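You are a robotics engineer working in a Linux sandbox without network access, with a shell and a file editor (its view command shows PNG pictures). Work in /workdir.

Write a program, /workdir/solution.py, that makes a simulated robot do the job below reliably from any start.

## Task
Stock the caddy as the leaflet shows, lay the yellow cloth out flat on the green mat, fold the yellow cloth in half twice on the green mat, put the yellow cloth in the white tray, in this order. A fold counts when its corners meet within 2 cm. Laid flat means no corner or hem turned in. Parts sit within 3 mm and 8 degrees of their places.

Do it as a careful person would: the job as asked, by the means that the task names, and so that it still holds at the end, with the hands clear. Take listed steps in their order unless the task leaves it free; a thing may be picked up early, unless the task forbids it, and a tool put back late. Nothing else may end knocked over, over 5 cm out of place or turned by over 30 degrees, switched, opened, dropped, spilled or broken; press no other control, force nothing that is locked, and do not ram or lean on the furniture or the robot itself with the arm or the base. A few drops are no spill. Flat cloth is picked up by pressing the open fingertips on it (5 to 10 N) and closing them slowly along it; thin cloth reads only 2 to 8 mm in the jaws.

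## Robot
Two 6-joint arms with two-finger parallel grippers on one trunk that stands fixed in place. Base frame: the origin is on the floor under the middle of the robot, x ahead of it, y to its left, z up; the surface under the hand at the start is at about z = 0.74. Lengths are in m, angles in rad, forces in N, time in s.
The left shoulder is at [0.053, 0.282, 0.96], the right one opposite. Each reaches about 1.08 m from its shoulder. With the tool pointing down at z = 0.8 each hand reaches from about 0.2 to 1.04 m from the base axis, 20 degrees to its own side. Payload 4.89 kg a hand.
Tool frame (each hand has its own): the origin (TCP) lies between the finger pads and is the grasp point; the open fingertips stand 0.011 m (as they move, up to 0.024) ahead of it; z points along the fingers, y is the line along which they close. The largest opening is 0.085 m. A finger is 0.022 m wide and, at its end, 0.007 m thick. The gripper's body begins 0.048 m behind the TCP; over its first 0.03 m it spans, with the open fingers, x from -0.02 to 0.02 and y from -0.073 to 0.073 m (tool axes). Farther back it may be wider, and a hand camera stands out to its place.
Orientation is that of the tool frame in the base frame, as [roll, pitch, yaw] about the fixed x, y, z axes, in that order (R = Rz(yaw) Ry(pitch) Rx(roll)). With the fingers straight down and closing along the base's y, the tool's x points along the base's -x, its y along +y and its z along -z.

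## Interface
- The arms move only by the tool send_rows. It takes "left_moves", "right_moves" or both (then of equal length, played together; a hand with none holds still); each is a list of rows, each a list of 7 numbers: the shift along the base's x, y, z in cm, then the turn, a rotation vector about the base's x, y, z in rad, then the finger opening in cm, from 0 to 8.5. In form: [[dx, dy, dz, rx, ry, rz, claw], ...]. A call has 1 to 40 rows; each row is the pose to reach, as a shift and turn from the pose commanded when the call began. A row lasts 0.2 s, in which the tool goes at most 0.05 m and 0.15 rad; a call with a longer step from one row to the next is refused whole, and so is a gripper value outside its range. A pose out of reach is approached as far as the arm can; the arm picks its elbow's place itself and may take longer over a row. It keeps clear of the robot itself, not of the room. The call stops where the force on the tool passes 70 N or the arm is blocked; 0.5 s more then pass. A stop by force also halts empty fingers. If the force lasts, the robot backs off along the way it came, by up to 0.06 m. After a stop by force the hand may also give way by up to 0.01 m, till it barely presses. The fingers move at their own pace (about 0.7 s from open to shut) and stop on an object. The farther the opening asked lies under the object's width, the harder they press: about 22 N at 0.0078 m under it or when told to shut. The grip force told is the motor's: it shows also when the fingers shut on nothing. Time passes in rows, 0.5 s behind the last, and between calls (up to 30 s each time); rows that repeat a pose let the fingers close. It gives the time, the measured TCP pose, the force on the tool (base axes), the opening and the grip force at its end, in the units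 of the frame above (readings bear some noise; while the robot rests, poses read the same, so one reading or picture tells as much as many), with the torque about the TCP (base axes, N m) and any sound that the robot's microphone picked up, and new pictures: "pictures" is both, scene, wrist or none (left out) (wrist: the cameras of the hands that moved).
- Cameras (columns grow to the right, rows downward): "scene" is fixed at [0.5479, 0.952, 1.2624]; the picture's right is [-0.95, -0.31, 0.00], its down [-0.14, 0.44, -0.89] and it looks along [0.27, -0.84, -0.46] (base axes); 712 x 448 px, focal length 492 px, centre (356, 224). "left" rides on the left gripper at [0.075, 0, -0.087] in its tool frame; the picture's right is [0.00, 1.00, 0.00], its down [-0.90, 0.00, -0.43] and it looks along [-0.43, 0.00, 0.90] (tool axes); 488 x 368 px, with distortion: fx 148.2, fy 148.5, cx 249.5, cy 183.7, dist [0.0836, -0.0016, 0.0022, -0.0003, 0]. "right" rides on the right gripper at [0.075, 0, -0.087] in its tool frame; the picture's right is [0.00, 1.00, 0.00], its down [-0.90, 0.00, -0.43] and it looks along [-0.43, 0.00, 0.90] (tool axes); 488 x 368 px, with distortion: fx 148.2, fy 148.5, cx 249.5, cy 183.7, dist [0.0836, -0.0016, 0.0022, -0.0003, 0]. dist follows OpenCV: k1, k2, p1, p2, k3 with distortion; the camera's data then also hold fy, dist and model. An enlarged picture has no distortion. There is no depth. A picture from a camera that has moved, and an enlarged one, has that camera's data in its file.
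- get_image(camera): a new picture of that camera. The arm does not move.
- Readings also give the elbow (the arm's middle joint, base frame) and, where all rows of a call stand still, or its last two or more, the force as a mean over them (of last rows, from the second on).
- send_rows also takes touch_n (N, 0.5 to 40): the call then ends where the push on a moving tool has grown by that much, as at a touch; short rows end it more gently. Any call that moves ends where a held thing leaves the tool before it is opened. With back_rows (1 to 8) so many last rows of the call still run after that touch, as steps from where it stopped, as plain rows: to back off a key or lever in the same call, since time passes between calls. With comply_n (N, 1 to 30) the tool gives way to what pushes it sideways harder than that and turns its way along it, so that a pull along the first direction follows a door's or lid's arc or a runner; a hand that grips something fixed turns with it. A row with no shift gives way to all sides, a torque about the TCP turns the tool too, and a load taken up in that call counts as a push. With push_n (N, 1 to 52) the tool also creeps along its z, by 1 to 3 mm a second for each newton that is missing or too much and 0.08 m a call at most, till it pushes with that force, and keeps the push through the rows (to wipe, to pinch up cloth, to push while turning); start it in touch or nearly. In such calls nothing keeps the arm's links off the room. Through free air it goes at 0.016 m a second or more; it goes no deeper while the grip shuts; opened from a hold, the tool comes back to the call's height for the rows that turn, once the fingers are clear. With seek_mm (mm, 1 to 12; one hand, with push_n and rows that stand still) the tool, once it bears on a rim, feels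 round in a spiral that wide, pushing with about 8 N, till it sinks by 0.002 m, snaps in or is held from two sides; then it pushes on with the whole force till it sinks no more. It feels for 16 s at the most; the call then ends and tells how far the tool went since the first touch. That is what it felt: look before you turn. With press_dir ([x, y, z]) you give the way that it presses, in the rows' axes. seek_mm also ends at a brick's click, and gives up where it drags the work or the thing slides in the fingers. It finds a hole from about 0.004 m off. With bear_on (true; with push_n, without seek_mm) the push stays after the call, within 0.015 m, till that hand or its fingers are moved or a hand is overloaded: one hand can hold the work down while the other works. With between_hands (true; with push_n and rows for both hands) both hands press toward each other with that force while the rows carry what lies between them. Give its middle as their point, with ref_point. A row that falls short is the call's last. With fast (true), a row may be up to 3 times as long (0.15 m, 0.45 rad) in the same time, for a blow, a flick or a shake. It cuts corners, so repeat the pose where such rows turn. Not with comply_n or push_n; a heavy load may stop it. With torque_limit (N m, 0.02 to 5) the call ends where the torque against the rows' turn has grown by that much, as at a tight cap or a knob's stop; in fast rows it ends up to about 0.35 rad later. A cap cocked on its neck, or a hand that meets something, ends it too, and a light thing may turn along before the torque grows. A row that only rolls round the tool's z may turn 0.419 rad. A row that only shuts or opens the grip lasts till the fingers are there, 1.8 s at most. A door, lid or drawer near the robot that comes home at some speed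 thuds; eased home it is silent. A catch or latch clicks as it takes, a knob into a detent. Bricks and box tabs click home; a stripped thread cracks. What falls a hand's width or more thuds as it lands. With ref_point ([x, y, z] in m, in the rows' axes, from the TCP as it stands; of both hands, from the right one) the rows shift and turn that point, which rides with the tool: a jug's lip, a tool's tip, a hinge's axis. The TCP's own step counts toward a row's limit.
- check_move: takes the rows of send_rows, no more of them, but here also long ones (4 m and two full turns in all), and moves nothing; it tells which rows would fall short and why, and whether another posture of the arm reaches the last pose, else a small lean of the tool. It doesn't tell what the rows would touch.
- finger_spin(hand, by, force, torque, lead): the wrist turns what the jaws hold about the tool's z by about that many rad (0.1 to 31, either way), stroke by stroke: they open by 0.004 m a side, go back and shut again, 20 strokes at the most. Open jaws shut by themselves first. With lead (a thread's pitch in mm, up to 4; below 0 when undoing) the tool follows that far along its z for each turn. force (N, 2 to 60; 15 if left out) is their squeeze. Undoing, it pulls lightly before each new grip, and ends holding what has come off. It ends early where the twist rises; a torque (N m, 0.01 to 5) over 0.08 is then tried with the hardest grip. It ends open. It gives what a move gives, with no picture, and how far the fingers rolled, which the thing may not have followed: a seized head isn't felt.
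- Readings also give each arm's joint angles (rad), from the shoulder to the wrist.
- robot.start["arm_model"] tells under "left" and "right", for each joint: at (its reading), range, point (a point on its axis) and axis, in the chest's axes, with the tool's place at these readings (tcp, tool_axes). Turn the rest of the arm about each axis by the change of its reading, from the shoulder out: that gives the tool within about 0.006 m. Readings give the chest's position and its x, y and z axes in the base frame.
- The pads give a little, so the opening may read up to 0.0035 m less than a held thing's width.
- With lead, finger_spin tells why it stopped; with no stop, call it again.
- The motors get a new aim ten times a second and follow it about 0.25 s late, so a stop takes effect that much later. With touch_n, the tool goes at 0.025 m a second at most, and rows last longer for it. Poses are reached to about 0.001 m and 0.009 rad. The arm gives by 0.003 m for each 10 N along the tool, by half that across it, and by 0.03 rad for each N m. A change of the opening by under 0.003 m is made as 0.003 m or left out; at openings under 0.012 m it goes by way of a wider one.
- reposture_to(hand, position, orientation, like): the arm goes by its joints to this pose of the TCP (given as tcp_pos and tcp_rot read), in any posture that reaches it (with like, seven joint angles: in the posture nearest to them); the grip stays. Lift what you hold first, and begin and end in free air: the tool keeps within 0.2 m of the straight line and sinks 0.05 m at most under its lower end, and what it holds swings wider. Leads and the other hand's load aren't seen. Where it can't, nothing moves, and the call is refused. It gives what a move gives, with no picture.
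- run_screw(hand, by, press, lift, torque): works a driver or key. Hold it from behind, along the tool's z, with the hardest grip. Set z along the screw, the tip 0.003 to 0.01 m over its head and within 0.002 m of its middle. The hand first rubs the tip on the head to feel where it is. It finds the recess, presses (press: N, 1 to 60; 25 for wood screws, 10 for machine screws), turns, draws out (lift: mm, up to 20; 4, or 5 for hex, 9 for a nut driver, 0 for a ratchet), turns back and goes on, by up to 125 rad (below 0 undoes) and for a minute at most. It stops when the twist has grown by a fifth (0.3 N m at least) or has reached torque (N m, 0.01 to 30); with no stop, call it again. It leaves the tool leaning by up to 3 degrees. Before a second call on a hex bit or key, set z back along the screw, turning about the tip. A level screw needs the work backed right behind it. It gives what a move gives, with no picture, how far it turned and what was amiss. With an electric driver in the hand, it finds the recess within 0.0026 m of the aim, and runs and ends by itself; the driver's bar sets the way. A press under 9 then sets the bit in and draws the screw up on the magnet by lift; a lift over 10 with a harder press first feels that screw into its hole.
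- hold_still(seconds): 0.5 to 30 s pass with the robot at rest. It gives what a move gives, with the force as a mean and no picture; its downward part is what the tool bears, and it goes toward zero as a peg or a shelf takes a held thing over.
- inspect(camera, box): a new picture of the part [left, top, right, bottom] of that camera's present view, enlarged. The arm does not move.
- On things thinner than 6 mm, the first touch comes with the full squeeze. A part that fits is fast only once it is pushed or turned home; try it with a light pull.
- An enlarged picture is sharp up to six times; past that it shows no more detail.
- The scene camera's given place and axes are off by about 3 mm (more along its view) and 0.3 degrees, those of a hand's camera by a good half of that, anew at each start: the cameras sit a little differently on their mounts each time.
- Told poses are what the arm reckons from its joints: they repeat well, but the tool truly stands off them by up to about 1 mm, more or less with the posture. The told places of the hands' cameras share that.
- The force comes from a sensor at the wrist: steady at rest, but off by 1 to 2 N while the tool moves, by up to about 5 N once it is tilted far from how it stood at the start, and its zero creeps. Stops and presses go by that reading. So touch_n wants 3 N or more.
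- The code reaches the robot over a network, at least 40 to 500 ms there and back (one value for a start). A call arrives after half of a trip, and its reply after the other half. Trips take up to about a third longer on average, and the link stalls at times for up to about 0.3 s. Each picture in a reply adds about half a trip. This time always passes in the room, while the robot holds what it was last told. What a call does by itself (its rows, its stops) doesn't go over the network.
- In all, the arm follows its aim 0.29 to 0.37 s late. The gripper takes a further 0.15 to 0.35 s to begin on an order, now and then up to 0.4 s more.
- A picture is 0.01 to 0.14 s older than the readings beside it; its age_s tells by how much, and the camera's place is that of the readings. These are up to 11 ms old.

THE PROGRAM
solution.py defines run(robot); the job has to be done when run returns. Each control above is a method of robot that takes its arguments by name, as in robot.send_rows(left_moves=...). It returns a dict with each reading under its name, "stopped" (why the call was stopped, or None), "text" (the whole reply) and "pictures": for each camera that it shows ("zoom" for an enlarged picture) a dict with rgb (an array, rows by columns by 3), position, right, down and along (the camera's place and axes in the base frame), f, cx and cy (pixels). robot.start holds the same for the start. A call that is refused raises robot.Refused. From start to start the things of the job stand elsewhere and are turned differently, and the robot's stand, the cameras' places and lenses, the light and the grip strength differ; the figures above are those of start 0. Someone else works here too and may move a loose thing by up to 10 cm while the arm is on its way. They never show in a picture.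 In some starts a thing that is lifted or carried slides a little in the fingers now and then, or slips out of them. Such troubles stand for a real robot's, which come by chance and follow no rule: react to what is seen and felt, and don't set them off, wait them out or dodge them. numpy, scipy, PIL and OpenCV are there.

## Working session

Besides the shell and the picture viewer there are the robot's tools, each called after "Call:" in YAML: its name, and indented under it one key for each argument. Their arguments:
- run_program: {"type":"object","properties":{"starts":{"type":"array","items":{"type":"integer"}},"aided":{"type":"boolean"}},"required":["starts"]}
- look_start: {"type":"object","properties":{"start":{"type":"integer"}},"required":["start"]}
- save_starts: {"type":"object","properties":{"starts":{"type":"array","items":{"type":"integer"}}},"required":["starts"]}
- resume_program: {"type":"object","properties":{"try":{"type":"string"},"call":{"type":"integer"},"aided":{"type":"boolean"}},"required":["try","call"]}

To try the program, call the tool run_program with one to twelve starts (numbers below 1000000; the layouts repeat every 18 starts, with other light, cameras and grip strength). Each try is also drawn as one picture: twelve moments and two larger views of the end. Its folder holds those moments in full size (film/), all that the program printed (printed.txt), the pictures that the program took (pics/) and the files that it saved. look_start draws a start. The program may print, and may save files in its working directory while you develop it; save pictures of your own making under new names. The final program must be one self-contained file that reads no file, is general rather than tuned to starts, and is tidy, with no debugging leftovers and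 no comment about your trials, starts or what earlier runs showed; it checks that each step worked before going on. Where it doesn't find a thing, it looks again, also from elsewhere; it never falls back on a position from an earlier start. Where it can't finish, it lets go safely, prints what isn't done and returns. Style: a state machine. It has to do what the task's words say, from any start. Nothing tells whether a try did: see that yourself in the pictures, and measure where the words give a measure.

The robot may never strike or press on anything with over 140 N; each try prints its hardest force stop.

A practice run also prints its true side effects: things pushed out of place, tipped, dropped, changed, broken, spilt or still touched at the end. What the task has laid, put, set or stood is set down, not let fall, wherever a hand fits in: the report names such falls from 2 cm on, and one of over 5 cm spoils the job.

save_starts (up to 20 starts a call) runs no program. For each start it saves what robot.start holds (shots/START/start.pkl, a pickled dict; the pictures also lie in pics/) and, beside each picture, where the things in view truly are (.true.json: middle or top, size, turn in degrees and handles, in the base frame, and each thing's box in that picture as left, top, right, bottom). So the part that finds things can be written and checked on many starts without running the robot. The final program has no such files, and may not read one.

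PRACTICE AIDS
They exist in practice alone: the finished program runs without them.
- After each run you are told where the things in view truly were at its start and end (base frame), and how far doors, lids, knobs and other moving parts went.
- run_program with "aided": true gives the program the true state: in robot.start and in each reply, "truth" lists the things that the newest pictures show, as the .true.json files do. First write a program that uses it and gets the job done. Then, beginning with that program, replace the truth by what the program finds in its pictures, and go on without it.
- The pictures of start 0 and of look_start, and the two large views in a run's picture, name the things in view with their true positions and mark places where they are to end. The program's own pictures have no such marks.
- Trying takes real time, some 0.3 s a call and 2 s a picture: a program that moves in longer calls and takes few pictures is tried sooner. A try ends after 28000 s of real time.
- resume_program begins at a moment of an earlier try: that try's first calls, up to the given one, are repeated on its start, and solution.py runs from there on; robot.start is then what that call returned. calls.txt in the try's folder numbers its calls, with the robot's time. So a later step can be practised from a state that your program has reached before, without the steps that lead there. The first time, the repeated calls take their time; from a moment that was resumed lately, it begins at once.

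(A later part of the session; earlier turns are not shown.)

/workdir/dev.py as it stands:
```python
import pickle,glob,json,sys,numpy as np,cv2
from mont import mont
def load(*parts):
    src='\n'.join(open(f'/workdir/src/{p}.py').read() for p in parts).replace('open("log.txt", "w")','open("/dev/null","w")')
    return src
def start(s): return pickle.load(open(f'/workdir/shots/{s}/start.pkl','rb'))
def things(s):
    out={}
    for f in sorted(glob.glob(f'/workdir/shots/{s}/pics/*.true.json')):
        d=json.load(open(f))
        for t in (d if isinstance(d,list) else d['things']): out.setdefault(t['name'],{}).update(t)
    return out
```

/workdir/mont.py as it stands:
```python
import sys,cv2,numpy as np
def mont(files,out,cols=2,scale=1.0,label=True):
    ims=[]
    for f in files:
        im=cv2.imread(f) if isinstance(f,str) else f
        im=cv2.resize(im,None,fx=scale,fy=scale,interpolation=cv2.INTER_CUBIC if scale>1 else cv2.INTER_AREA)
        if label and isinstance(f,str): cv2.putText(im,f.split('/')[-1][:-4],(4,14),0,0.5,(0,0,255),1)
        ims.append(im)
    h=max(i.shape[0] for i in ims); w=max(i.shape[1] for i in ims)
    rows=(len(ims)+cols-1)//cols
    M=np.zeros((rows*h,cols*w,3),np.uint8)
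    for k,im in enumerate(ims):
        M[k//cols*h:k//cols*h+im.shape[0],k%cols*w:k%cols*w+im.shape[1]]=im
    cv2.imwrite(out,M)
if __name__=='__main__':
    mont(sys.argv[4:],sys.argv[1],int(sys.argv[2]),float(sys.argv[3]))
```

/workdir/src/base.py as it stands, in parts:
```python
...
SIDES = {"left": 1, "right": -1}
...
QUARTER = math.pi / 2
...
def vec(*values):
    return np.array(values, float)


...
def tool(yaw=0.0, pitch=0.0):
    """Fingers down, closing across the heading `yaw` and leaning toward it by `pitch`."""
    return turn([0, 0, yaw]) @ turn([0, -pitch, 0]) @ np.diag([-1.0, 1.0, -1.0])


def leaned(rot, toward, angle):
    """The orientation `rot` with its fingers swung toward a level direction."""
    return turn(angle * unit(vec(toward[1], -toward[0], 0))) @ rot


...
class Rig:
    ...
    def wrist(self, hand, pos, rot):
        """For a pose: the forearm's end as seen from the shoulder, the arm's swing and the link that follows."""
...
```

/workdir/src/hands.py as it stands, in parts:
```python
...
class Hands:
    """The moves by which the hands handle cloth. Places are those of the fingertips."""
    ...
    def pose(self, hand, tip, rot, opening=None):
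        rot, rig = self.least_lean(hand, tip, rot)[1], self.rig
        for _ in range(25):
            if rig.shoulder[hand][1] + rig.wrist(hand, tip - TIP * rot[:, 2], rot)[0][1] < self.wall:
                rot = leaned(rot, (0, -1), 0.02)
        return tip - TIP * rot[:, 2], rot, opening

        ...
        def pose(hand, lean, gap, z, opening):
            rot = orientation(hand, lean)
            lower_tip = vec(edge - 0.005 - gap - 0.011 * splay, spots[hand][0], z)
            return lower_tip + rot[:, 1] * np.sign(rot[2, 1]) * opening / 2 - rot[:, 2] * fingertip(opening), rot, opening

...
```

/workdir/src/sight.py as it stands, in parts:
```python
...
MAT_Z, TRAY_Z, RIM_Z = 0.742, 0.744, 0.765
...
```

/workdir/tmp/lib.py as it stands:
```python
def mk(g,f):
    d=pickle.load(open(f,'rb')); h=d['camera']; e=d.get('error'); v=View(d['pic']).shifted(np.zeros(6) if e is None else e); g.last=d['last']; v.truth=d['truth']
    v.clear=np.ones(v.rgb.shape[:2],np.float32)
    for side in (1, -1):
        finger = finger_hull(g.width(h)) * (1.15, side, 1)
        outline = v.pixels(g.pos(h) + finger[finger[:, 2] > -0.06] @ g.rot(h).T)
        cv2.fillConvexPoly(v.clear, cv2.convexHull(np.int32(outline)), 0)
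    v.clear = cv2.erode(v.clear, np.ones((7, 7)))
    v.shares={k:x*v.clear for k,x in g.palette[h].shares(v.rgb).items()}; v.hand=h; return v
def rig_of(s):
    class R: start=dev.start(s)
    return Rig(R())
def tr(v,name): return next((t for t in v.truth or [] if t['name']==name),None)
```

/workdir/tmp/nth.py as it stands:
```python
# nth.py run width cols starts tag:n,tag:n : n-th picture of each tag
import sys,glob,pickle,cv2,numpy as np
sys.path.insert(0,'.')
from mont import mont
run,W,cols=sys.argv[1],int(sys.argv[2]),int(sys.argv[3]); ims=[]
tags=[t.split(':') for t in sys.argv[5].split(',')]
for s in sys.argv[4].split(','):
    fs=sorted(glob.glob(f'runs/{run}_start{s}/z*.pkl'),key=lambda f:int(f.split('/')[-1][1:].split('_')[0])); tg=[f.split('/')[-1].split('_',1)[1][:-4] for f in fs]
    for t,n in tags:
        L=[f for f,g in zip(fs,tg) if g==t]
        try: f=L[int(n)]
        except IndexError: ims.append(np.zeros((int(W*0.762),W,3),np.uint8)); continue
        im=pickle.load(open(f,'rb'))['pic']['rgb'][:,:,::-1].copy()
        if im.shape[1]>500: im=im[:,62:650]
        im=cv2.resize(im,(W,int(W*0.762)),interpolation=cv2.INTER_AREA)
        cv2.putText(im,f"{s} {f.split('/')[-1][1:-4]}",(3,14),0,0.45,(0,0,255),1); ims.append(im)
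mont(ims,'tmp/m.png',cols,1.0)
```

View /workdir/tmp/m.png

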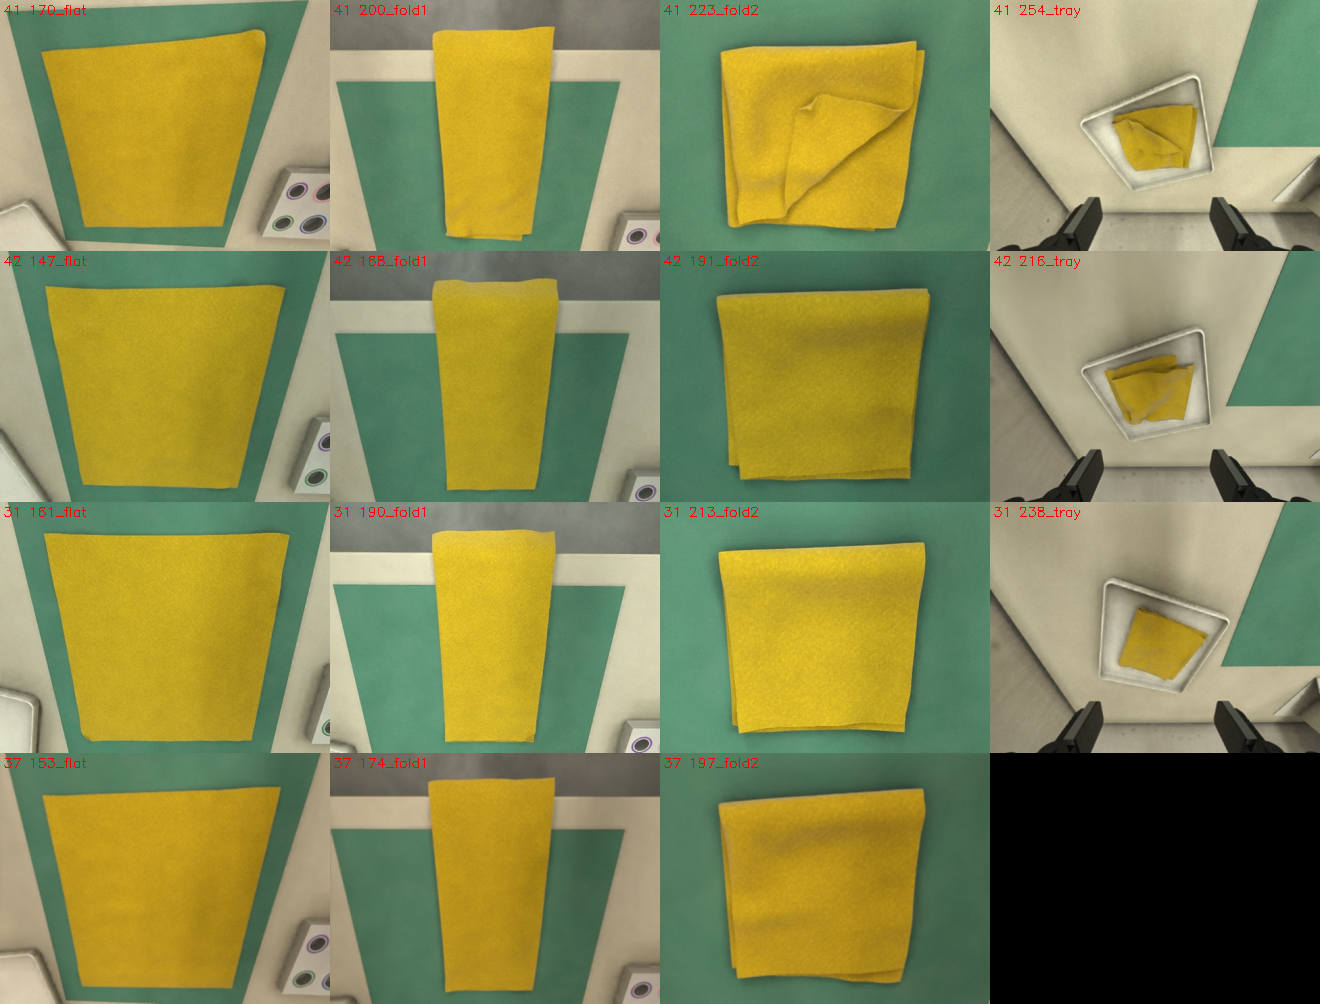

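```bash
cd /workdir && sed -n '/TOWGRIP/,/FAIL/p' runs/050_start36/log.txt | cut -c1-330 | head -12; echo; sed -n '/TOWGRIP/,$p' runs/050_start42/log.txt | grep -v "zoom\|   cloth" | cut -c1-220 | head -14; echo; grep -B7 "FAIL lay_out" runs/050_start40/log.txt | cut -c1-330; python3 tmp/nth.py 050 330 4 36,42,34 towgrip:0,tow:0,let:0,tray:0; cp tmp/m.png tmp/m1.png; python3 tmp/nth.py 050 440 3 36,40,41 fail:0,fail:1,wiped:0
```

```text
TOWGRIP 0.0065 0.36
RES grip [2, 3, 3, 17, 18, 20] [[0.866, 0.069, 0.746], [0.864, 0.07, 0.745], [0.866, 0.069, 0.743], [0.849, 0.065, 0.752]] 0.22 0.774
  #204 t=392.3 r:[1.0194, -0.3564, 0.7896] F[-0.8, 0.1, 2.9] w0.0047 g15.6
  #205 t=393.9 r:[1.0532, -0.3794, 0.7841] F[-9.0, 5.9, 24.4] w0.0047 g15.3
  #206 zoom scene tow
   cloth [2, 3, 4, 18, 19, 21] [[0.916, -0.3, 0.744], [0.916, -0.302, 0.743], [0.915, -0.299, 0.741], [0.921, -0.318, 0.749]] 0.2 0.782
RES tow [2, 3, 4, 18, 19, 21] [[0.916, -0.3, 0.744], [0.916, -0.302, 0.743], [0.915, -0.299, 0.741], [0.921, -0.318, 0.749]] 0.2 0.782
  #207 t=396.7 r:[1.0531, -0.3797, 0.7846] F[0.6, 0.4, 1.1] w0.0257 g0.0
  #208 t=398.1 r:[1.038, -0.3823, 0.8638] F[1.4, 0.8, 0.1] w0.0257 g0.1
FAIL put_away the right hand fell short

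TOWGRIP 0.0036 0.48
RES grip [4, 10, 11, 12, 14, 18] [[0.917, 0.065, 0.746], [0.905, 0.064, 0.746], [0.907, 0.066, 0.743], [0.902, 0.062, 0.756]] 0.23 0.77
  #203 t=388.3 r:[1.0387, -0.386, 0.7961] F[-0.9, 0.4, -0.2] w0.0036 g36.4
  #204 t=390.1 r:[1.0783, -0.4212, 0.7745] F[-1.8, 1.4, 4.7] w0.0036 g36.8
RES tow [18, 20, 22, 31, 37, 46] [[0.956, -0.3, 0.758], [0.957, -0.329, 0.748], [0.939, -0.341, 0.745], [0.96, -0.317, 0.764]] 0.26 0.778
  #206 t=392.7 r:[1.0783, -0.4208, 0.7755] F[-0.6, 0.9, 2.3] w0.0264 g0.1
  #207 t=395.0 r:[1.0591, -0.4214, 0.8667] F[-0.2, 0.4, -0.7] w0.0264 g0.1
RES let [17, 21, 21, 30, 33, 41] [[0.955, -0.297, 0.753], [0.958, -0.326, 0.746], [0.939, -0.334, 0.745], [0.958, -0.312, 0.761]] 0.28 0.784
  #209 t=399.2 r:[1.0679, -0.4137, 0.8111] F[-0.5, 0.3, -0.2] w0.0 g27.8
  #210 t=401.5 r:[1.0686, -0.4128, 0.7764] F[-0.6, 0.1, 0.3] w0.0 g26.9
RES pat [18, 20, 21, 28, 33, 38] [[0.952, -0.299, 0.753], [0.958, -0.326, 0.747], [0.939, -0.334, 0.745], [0.958, -0.313, 0.762]] 0.28 0.771
  #212 t=403.1 r:[1.0689, -0.4129, 0.8656] F[-0.2, 0.3, -0.8] w0.0 g26.7
STATE check_tray 403.1
  #213 t=405.7 r:[0.9297, -0.3706, 1.0229] F[-0.4, 0.2, -0.7] w0.0852 g0.1

  #228 t=391.3 l:[0.7028, 0.05, 1.089] F[0.0, -0.7, 0.0] w0.0016 g39.8 r:[0.7035, -0.2454, 1.0929] F[1.1, 0.9, -1.6] w0.0016 g39.9
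  #229 t=392.7 l:[0.7035, 0.0541, 1.0877] F[0.0, -4.4, 0.2] w0.0016 g40.1 r:[0.7032, -0.2482, 1.0928] F[0.6, 4.8, -1.1] w0.0016 g40.2
SPAN 0.2754 True
  #230 zoom scene hangleft
   cloth [289, 291, 292, 297, 409, 417] [[0.693, 0.044, 0.79], [0.703, 0.047, 1.081], [0.704, -0.25, 1.086], [0.706, -0.245, 0.794]] 0.05 1.088
  #231 t=396.6 l:[0.9886, 0.0825, 1.0704] F[0.7, 0.1, 0.2] w0.0016 g39.4 r:[0.9866, -0.2166, 1.0741] F[0.9, 0.6, -2.0] w0.0016 g39.5
  #232 t=399.8 l:[0.7575, 0.0811, 0.8252] F[0.3, 1.2, -0.1] w0.0016 g39.6 r:[0.7542, -0.2154, 0.8264] F[2.4, 0.0, -2.2] w0.0016 g40.0 the left forearm leant on something, up to 28 N stops so far: 1 stopped in row 13 (left hand): the arm was blocked; the commanded pose is now the measured one
FAIL lay_out stopped in row 13 (left hand): the arm was blocked; the commanded pose is now the measured one
```

View /workdir/tmp/m1.png

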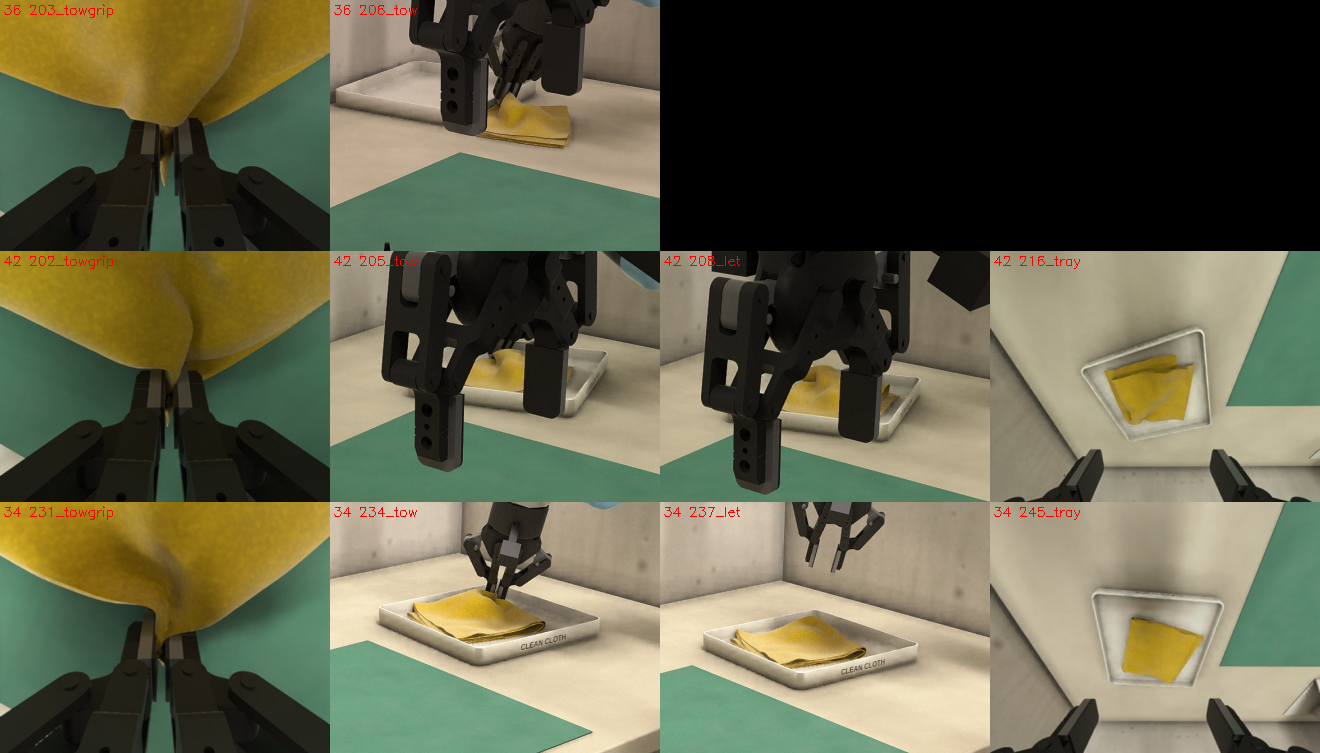

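View /workdir/tmp/m.png

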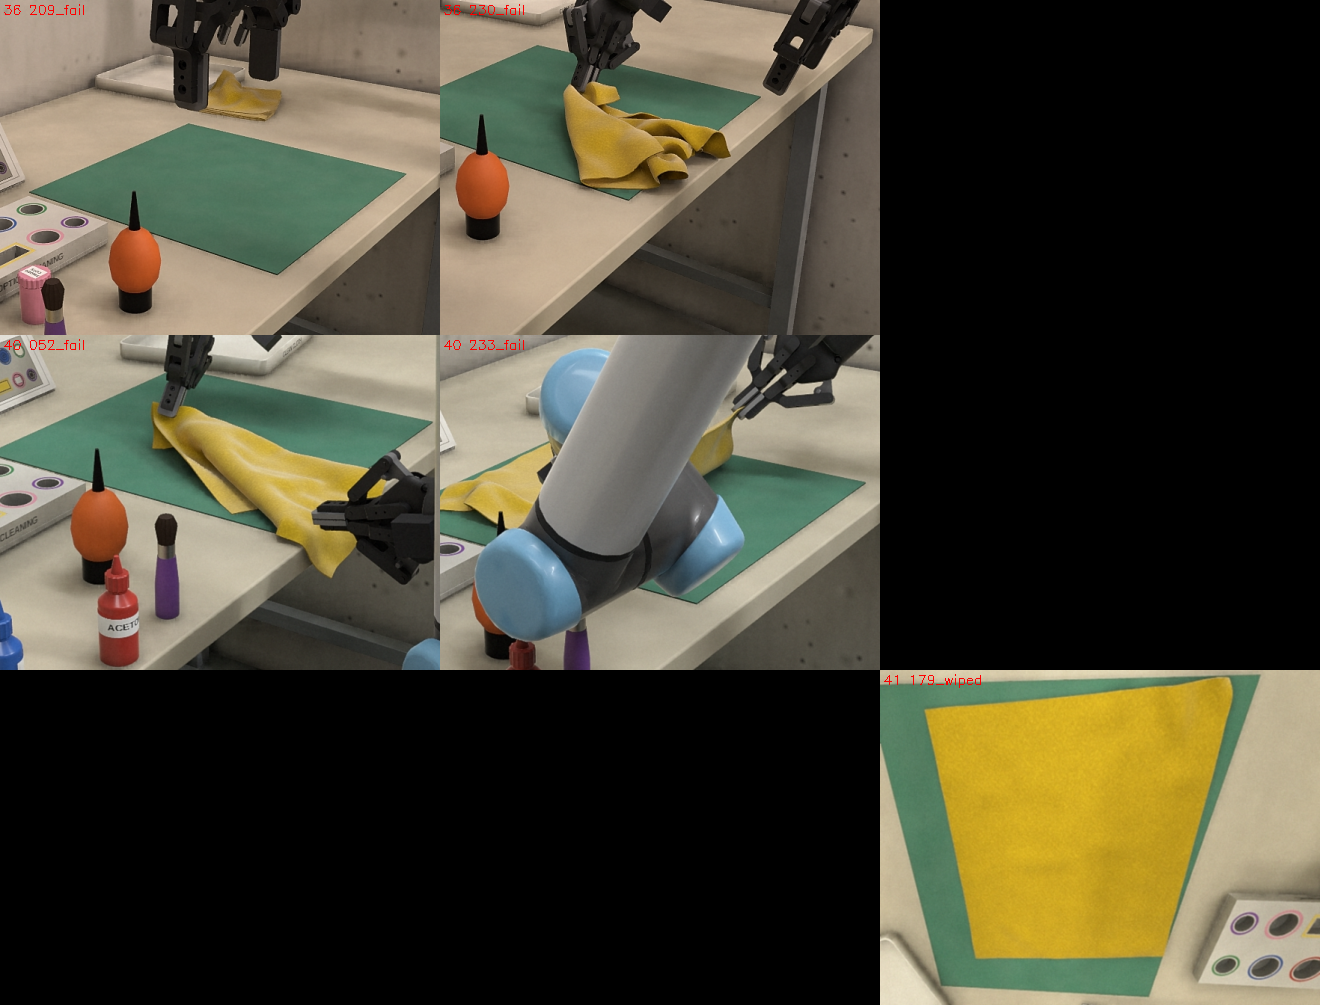

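```bash
cd /workdir && cat > tmp/tow.py <<'EOF'
import sys,glob,pickle,numpy as np,re
np.set_printoptions(precision=0,suppress=True,linewidth=220,floatmode='fixed')
def T(f,name):
    t=[t for t in pickle.load(open(f,'rb'))['truth'] or [] if t['name']==name]
    return t[0] if t else None
for run in sys.argv[1].split(','):
  for d in sorted(glob.glob(f'runs/{run}_start*')):
    fs=sorted(glob.glob(d+'/z*.pkl'),key=lambda f:int(f.split('/')[-1][1:].split('_')[0]))
    for i,f in enumerate(fs):
        if not f.endswith('_tray.pkl'): continue
        c=T(f,'yellow cloth'); tr=T(f,'white tray'); g=T([x for x in fs[:i] if x.endswith('_fold2.pkl')][-1],'yellow cloth')
        m=np.array(c.get('middle') or c.get('centre'))[:2]; p=np.array(c['own_corners']); o=p[p[:,2].argmin(),:2]
        tm=np.array(tr.get('top') or tr.get('centre'))[:2]; ty=(tr['yaw']+90)
        head=np.degrees(np.arctan2(*(m-o)[::-1])); R=np.array([[np.cos(np.radians(ty)),-np.sin(np.radians(ty))],[np.sin(np.radians(ty)),np.cos(np.radians(ty))]])
        gm=np.array(g.get('middle') or g.get('centre'))[:2]
        diag=np.radians(ty-45); entry=tm-0.19*np.array([np.cos(diag),np.sin(diag)]); spot=gm-0.057
        print(d[5:].ljust(12),'tray',tm*1000,'yaw',ty,'approach-diag',round(np.degrees(np.arctan2(*(entry-spot)[::-1])-diag)),'heading-diag',round(head-(ty-45)),'offset',(m-tm)@R*1000)
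EOF
python3 tmp/tow.py 037,041,046,050; cat > tmp/r4.py <<'EOF'
import sys; sys.path.insert(0,'.')
import dev, numpy as np
exec(dev.load('base','colour','sight','hands','cloth')); exec(open('tmp/lib.py').read())
np.set_printoptions(precision=3,suppress=True,linewidth=200)
g=rig_of(22)
for mat in ((0.82,-0.07),(0.87,0.03)):
  for inward in (0.5,0.8):
    H=Hands(g); print(mat,inward,'edge',mat[0]-0.225)
    for x,h,lean in ((0.17,0.28,0.6),(0.02,0.135,0.6),(-0.05,0.068,0.69),(-0.09,0.03,0.75),(-0.135,0.014,0.8)):
        row=[]
        for hand,side in SIDES.items():
            tip=vec(mat[0]+x,mat[1]+side*0.135,MAT_Z+h); rot=leaned(leaned(tool(side*QUARTER),(0,-side),inward),(1,0),lean)
            pos,rot,_=H.pose(hand,tip,rot); row.append(g.shoulder[hand]+g.wrist(hand,pos,rot)[0])
        print('   ',x,*row)
EOF
python3 tmp/r4.py
```

```text
037_start14  tray [ 988. -386.] yaw 21.0 approach-diag -46 heading-diag -9 offset [-2.  2.]
037_start4   tray [1015. -374.] yaw 11.0 approach-diag -21 heading-diag -13 offset [ 2. -5.]
037_start6   tray [1028. -371.] yaw 17.0 approach-diag -44 heading-diag -16 offset [12.  6.]
041_start1   tray [1027. -331.] yaw 8.0 approach-diag -25 heading-diag -13 offset [10.  3.]
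041_start15  tray [ 974. -360.] yaw -5.0 approach-diag -6 heading-diag -1 offset [3. 1.]
041_start4   tray [1015. -374.] yaw 11.0 approach-diag -21 heading-diag -14 offset [-1.  0.]
041_start5   tray [1054. -382.] yaw 23.0 approach-diag -45 heading-diag -22 offset [9. 6.]
041_start8   tray [ 958. -396.] yaw 1.0 approach-diag -20 heading-diag -1 offset [ 1. -1.]
046_start12  tray [ 992. -363.] yaw 11.0 approach-diag -30 heading-diag -6 offset [2. 3.]
046_start14  tray [ 988. -386.] yaw 21.0 approach-diag -46 heading-diag -8 offset [-4. -1.]
046_start3   tray [1003. -382.] yaw 0.0 approach-diag -2 heading-diag 1 offset [-2.  5.]
046_start5   tray [1047. -385.] yaw 19.0 approach-diag -40 heading-diag -15 offset [7. 4.]
046_start7   tray [1007. -346.] yaw 7.0 approach-diag -30 heading-diag -17 offset [13.  6.]
046_start9   tray [1018. -312.] yaw 0.0 approach-diag -17 heading-diag -1 offset [ 6. -4.]
050_start31  tray [1002. -316.] yaw -17.0 approach-diag 13 heading-diag -9 offset [-1. 10.]
050_start33  tray [ 974. -360.] yaw -5.0 approach-diag -5 heading-diag -15 offset [13. 11.]
050_start34  tray [ 998. -416.] yaw -4.0 approach-diag -15 heading-diag -16 offset [17.  9.]
050_start34  tray [ 998. -416.] yaw -4.0 approach-diag -16 heading-diag -15 offset [22.  6.]
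050_start35  tray [ 947. -345.] yaw 13.0 approach-diag -43 heading-diag -17 offset [ 5. -0.]
050_start41  tray [1053. -383.] yaw 21.0 approach-diag -42 heading-diag -22 offset [-8.  4.]
050_start42  tray [1028. -371.] yaw 17.0 approach-diag -44 heading-diag -6 offset [-15. -13.]
050_start44  tray [ 958. -396.] yaw 1.0 approach-diag -20 heading-diag -10 offset [6. 1.]
050_start46  tray [ 978. -405.] yaw -3.0 approach-diag -20 heading-diag -8 offset [ 7. 11.]
(0.82, -0.07) 0.5 edge 0.595
    0.17 [0.795 0.335 1.154] [ 0.767 -0.461  1.16 ]
    0.02 [0.649 0.336 1.008] [ 0.615 -0.46   1.016]
    -0.05 [0.571 0.336 0.922] [ 0.531 -0.459  0.929]
    -0.09 [0.527 0.336 0.87 ] [ 0.483 -0.459  0.877]
    -0.135 [0.48  0.336 0.843] [ 0.432 -0.458  0.85 ]
(0.82, -0.07) 0.8 edge 0.595
    0.17 [0.81  0.392 1.116] [ 0.78  -0.516  1.129]
    0.02 [0.661 0.393 0.97 ] [ 0.625 -0.513  0.987]
    -0.05 [0.585 0.393 0.886] [ 0.542 -0.511  0.904]
    -0.09 [0.541 0.393 0.836] [ 0.494 -0.51   0.854]
    -0.135 [0.494 0.393 0.81 ] [ 0.441 -0.508  0.829]
(0.87, 0.03) 0.5 edge 0.645
    0.17 [0.825 0.426 1.158] [ 0.836 -0.371  1.156]
    0.02 [0.674 0.426 1.013] [ 0.688 -0.372  1.01 ]
    -0.05 [0.593 0.425 0.926] [ 0.609 -0.372  0.923]
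    -0.09 [0.546 0.425 0.875] [ 0.563 -0.372  0.872]
    -0.135 [0.496 0.425 0.847] [ 0.515 -0.373  0.844]
(0.87, 0.03) 0.8 edge 0.645
    0.17 [0.839 0.482 1.124] [ 0.851 -0.429  1.119]
    0.02 [0.686 0.48  0.981] [ 0.701 -0.428  0.974]
    -0.05 [0.605 0.48  0.897] [ 0.622 -0.428  0.89 ]
    -0.09 [0.559 0.479 0.847] [ 0.578 -0.428  0.84 ]
    -0.135 [0.509 0.478 0.821] [ 0.529 -0.428  0.814]
```

```bash
cd /workdir && grep -h "^OVER" runs/046_start*/log.txt | tr '\n' ' '; echo; grep -h "^OVER" runs/050_start*/log.txt | tr '\n' ' '; echo; sed -n '/^OVER/,/RES fold2/p' runs/050_start37/log.txt | cut -c1-200 | grep -v zoom | tail -22; sed -n '/^OVER/,/RES fold2/p' runs/046_start15/log.txt | cut -c1-200 | grep -v zoom | sed -n '12,26p'
```

```text
OVER [0.0187 0.0237] OVER [0.0226 0.0165] OVER [0.0195 0.0172] OVER [0.0083 0.0217] OVER [0.0202 0.0175] OVER [0.0199 0.0186] OVER [0.0185 0.0188] OVER [0.019  0.0181] 
OVER [0.0209 0.0188] OVER [0.0198 0.0178] OVER [0.0205 0.0159] OVER [0.0199 0.0157] OVER [0.0223 0.0225] OVER [0.0184 0.017 ] OVER [0.0145 0.013 ] OVER [0.0206 0.0163] OVER [0.017  0.0151] OVER [0.0212 0.0179] OVER [0.0206 0.0152] 
   cloth [3, 4, 294, 296, 297, 299] [[0.925, 0.074, 0.743], [0.922, 0.074, 0.745], [0.626, 0.07, 0.736], [0.628, 0.068, 0.735]] 0.51 0.75
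  #180 t=332.6 l:[0.6341, 0.0605, 0.7664] F[-1.4, 0.2, -0.1] w0.0553 g0.1 r:[0.6337, -0.0603, 0.7661] F[1.3, 0.5, -0.7] w0.0549 g0.0
  #181 t=334.1 l:[0.6208, 0.0632, 0.7556] F[-1.2, 0.6, 0.8] w0.0127 g1.6 r:[0.6209, -0.0623, 0.7555] F[1.0, 0.7, -0.9] w0.0116 g0.0
  #182 t=336.1 l:[0.618, 0.0634, 0.7533] F[-0.9, -0.1, 3.3] w0.0032 g10.6 r:[0.6183, -0.0624, 0.7525] F[2.1, 0.9, 2.1] w0.004 g6.9
   cloth [9, 10, 283, 290, 292, 299] [[0.923, 0.075, 0.743], [0.914, 0.08, 0.743], [0.624, 0.068, 0.751], [0.631, 0.066, 0.745]] 0.51 0.757
   cloth [9, 10, 283, 290, 292, 299] [[0.923, 0.075, 0.743], [0.914, 0.08, 0.743], [0.624, 0.068, 0.751], [0.631, 0.066, 0.745]] 0.51 0.757
  #185 t=337.9 l:[0.6188, 0.0642, 0.7795] F[-0.9, 0.6, 0.0] w0.0029 g8.8 r:[0.6186, -0.0634, 0.7804] F[1.0, 1.1, -1.3] w0.0029 g3.8
EDGE {'left': 0.0029, 'right': 0.0029} 1.1 0.0
  #186 t=339.6 l:[0.6579, 0.0654, 0.8382] F[-1.6, 0.6, -0.8] w0.0029 g8.4 r:[0.658, -0.0623, 0.8382] F[0.8, 0.4, -1.4] w0.0029 g4.4
  #187 t=342.4 l:[0.7397, 0.0689, 0.8893] F[-2.0, -1.5, 0.6] w0.0029 g9.5 r:[0.7406, -0.0597, 0.889] F[0.4, 0.5, -0.2] w0.0029 g3.9
  #188 t=344.2 l:[0.8236, 0.0721, 0.8801] F[-1.0, -0.7, 1.2] w0.0029 g9.0 r:[0.8254, -0.0567, 0.8804] F[-0.3, -0.1, 0.1] w0.0029 g3.8
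  #189 t=346.2 l:[0.882, 0.0743, 0.8152] F[0.0, 0.1, 0.8] w0.0029 g8.6 r:[0.883, -0.0544, 0.8156] F[-0.2, -0.6, 0.0] w0.0029 g4.0
  #190 t=347.9 l:[0.9089, 0.0767, 0.7775] F[-1.4, -0.4, 2.4] w0.0029 g8.6 r:[0.9101, -0.0531, 0.7778] F[-0.2, 0.0, 2.2] w0.0036 g6.2
  #191 t=350.6 l:[0.9162, 0.0764, 0.7771] F[-0.4, 0.1, 0.9] w0.0179 g0.0 r:[0.9175, -0.0535, 0.7755] F[-0.2, -0.1, 0.6] w0.0175 g0.1
  #192 t=353.1 l:[0.9344, 0.0778, 0.8461] F[-1.1, -0.8, 0.8] w0.0179 g0.0 r:[0.9354, -0.0542, 0.8455] F[0.2, 0.0, -0.6] w0.0175 g0.2
STATE check_folds 353.1
  #193 t=356.7 r:[0.5494, -0.3999, 1.0232] F[-0.2, 0.2, 0.4] w0.0852 g0.0
  #194 t=360.4 l:[0.8134, -0.0176, 1.0636] F[-0.1, -0.6, 1.1] w0.0852 g0.1
   cloth [5, 6, 7, 15, 17, 21] [[0.922, 0.076, 0.743], [0.918, 0.079, 0.744], [0.939, 0.079, 0.744], [0.924, 0.08, 0.747]] 0.27 0.761
  #196 t=362.0 l:[0.8134, -0.0176, 1.0635] F[0.2, -0.9, 0.2] w0.0852 g0.0
   cloth [5, 6, 7, 15, 17, 21] [[0.922, 0.076, 0.743], [0.918, 0.079, 0.744], [0.939, 0.079, 0.744], [0.924, 0.08, 0.747]] 0.27 0.761
RES fold2 [5, 6, 7, 15, 17, 21] [[0.922, 0.076, 0.743], [0.918, 0.079, 0.744], [0.939, 0.079, 0.744], [0.924, 0.08, 0.747]] 0.27 0.761
  #206 t=315.8 l:[0.5668, 0.0575, 0.7769] F[2.1, 0.8, 0.3] w0.0024 g40.5 r:[0.5675, -0.0649, 0.7783] F[-2.9, -0.5, -0.7] w0.0024 g41.0
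EDGE {'left': 0.0024, 'right': 0.0024} 1.1 0.0
  #207 t=317.4 l:[0.6044, 0.0593, 0.8389] F[1.7, 0.8, 0.8] w0.0024 g40.6 r:[0.6043, -0.0641, 0.8384] F[-1.8, 0.0, -0.1] w0.0024 g41.0
  #208 t=319.1 l:[0.683, 0.059, 0.8894] F[0.7, 0.2, 0.1] w0.0024 g41.1 r:[0.6835, -0.0646, 0.8889] F[-0.3, 1.3, -0.3] w0.0024 g40.6
  #209 t=320.9 l:[0.7636, 0.0602, 0.8802] F[0.1, -0.5, 0.2] w0.0024 g40.5 r:[0.7643, -0.063, 0.8805] F[-0.4, 1.2, -0.9] w0.0024 g40.7
  #210 t=322.6 l:[0.8175, 0.0604, 0.8149] F[-0.1, 0.1, -0.6] w0.0024 g40.9 r:[0.8192, -0.0625, 0.8145] F[-0.9, 1.8, -0.4] w0.0024 g41.3
  #211 t=324.2 l:[0.8445, 0.0613, 0.7784] F[-1.4, -0.7, 2.8] w0.0024 g41.3 r:[0.846, -0.0625, 0.778] F[-1.0, 2.0, 2.2] w0.0024 g41.2
  #212 t=326.0 l:[0.8521, 0.0609, 0.7774] F[0.2, -0.4, -0.6] w0.0177 g0.0 r:[0.8544, -0.0626, 0.7772] F[-0.4, 1.2, 0.2] w0.0183 g0.0
  #213 t=329.0 l:[0.8828, 0.0608, 0.8465] F[0.0, -0.6, -0.9] w0.0177 g0.0 r:[0.884, -0.0625, 0.8474] F[-0.1, 0.8, -0.4] w0.0183 g0.1
STATE check_folds 329.0
  #214 t=332.5 r:[0.55, -0.4005, 1.0231] F[-0.2, 1.0, -0.5] w0.0849 g0.0
  #215 t=335.8 l:[0.7623, -0.021, 1.0634] F[0.3, 0.6, -0.2] w0.0852 g0.1
   cloth [2, 3, 26, 27, 28, 29] [[0.867, 0.071, 0.743], [0.865, 0.07, 0.745], [0.894, 0.073, 0.743], [0.893, 0.074, 0.744]] 0.29 0.759
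  #217 t=337.2 l:[0.7633, -0.0201, 1.0633] F[-0.2, 0.3, -0.3] w0.0852 g0.1
   cloth [2, 3, 26, 27, 28, 29] [[0.867, 0.071, 0.743], [0.865, 0.07, 0.745], [0.894, 0.073, 0.743], [0.893, 0.074, 0.744]] 0.29 0.759
```

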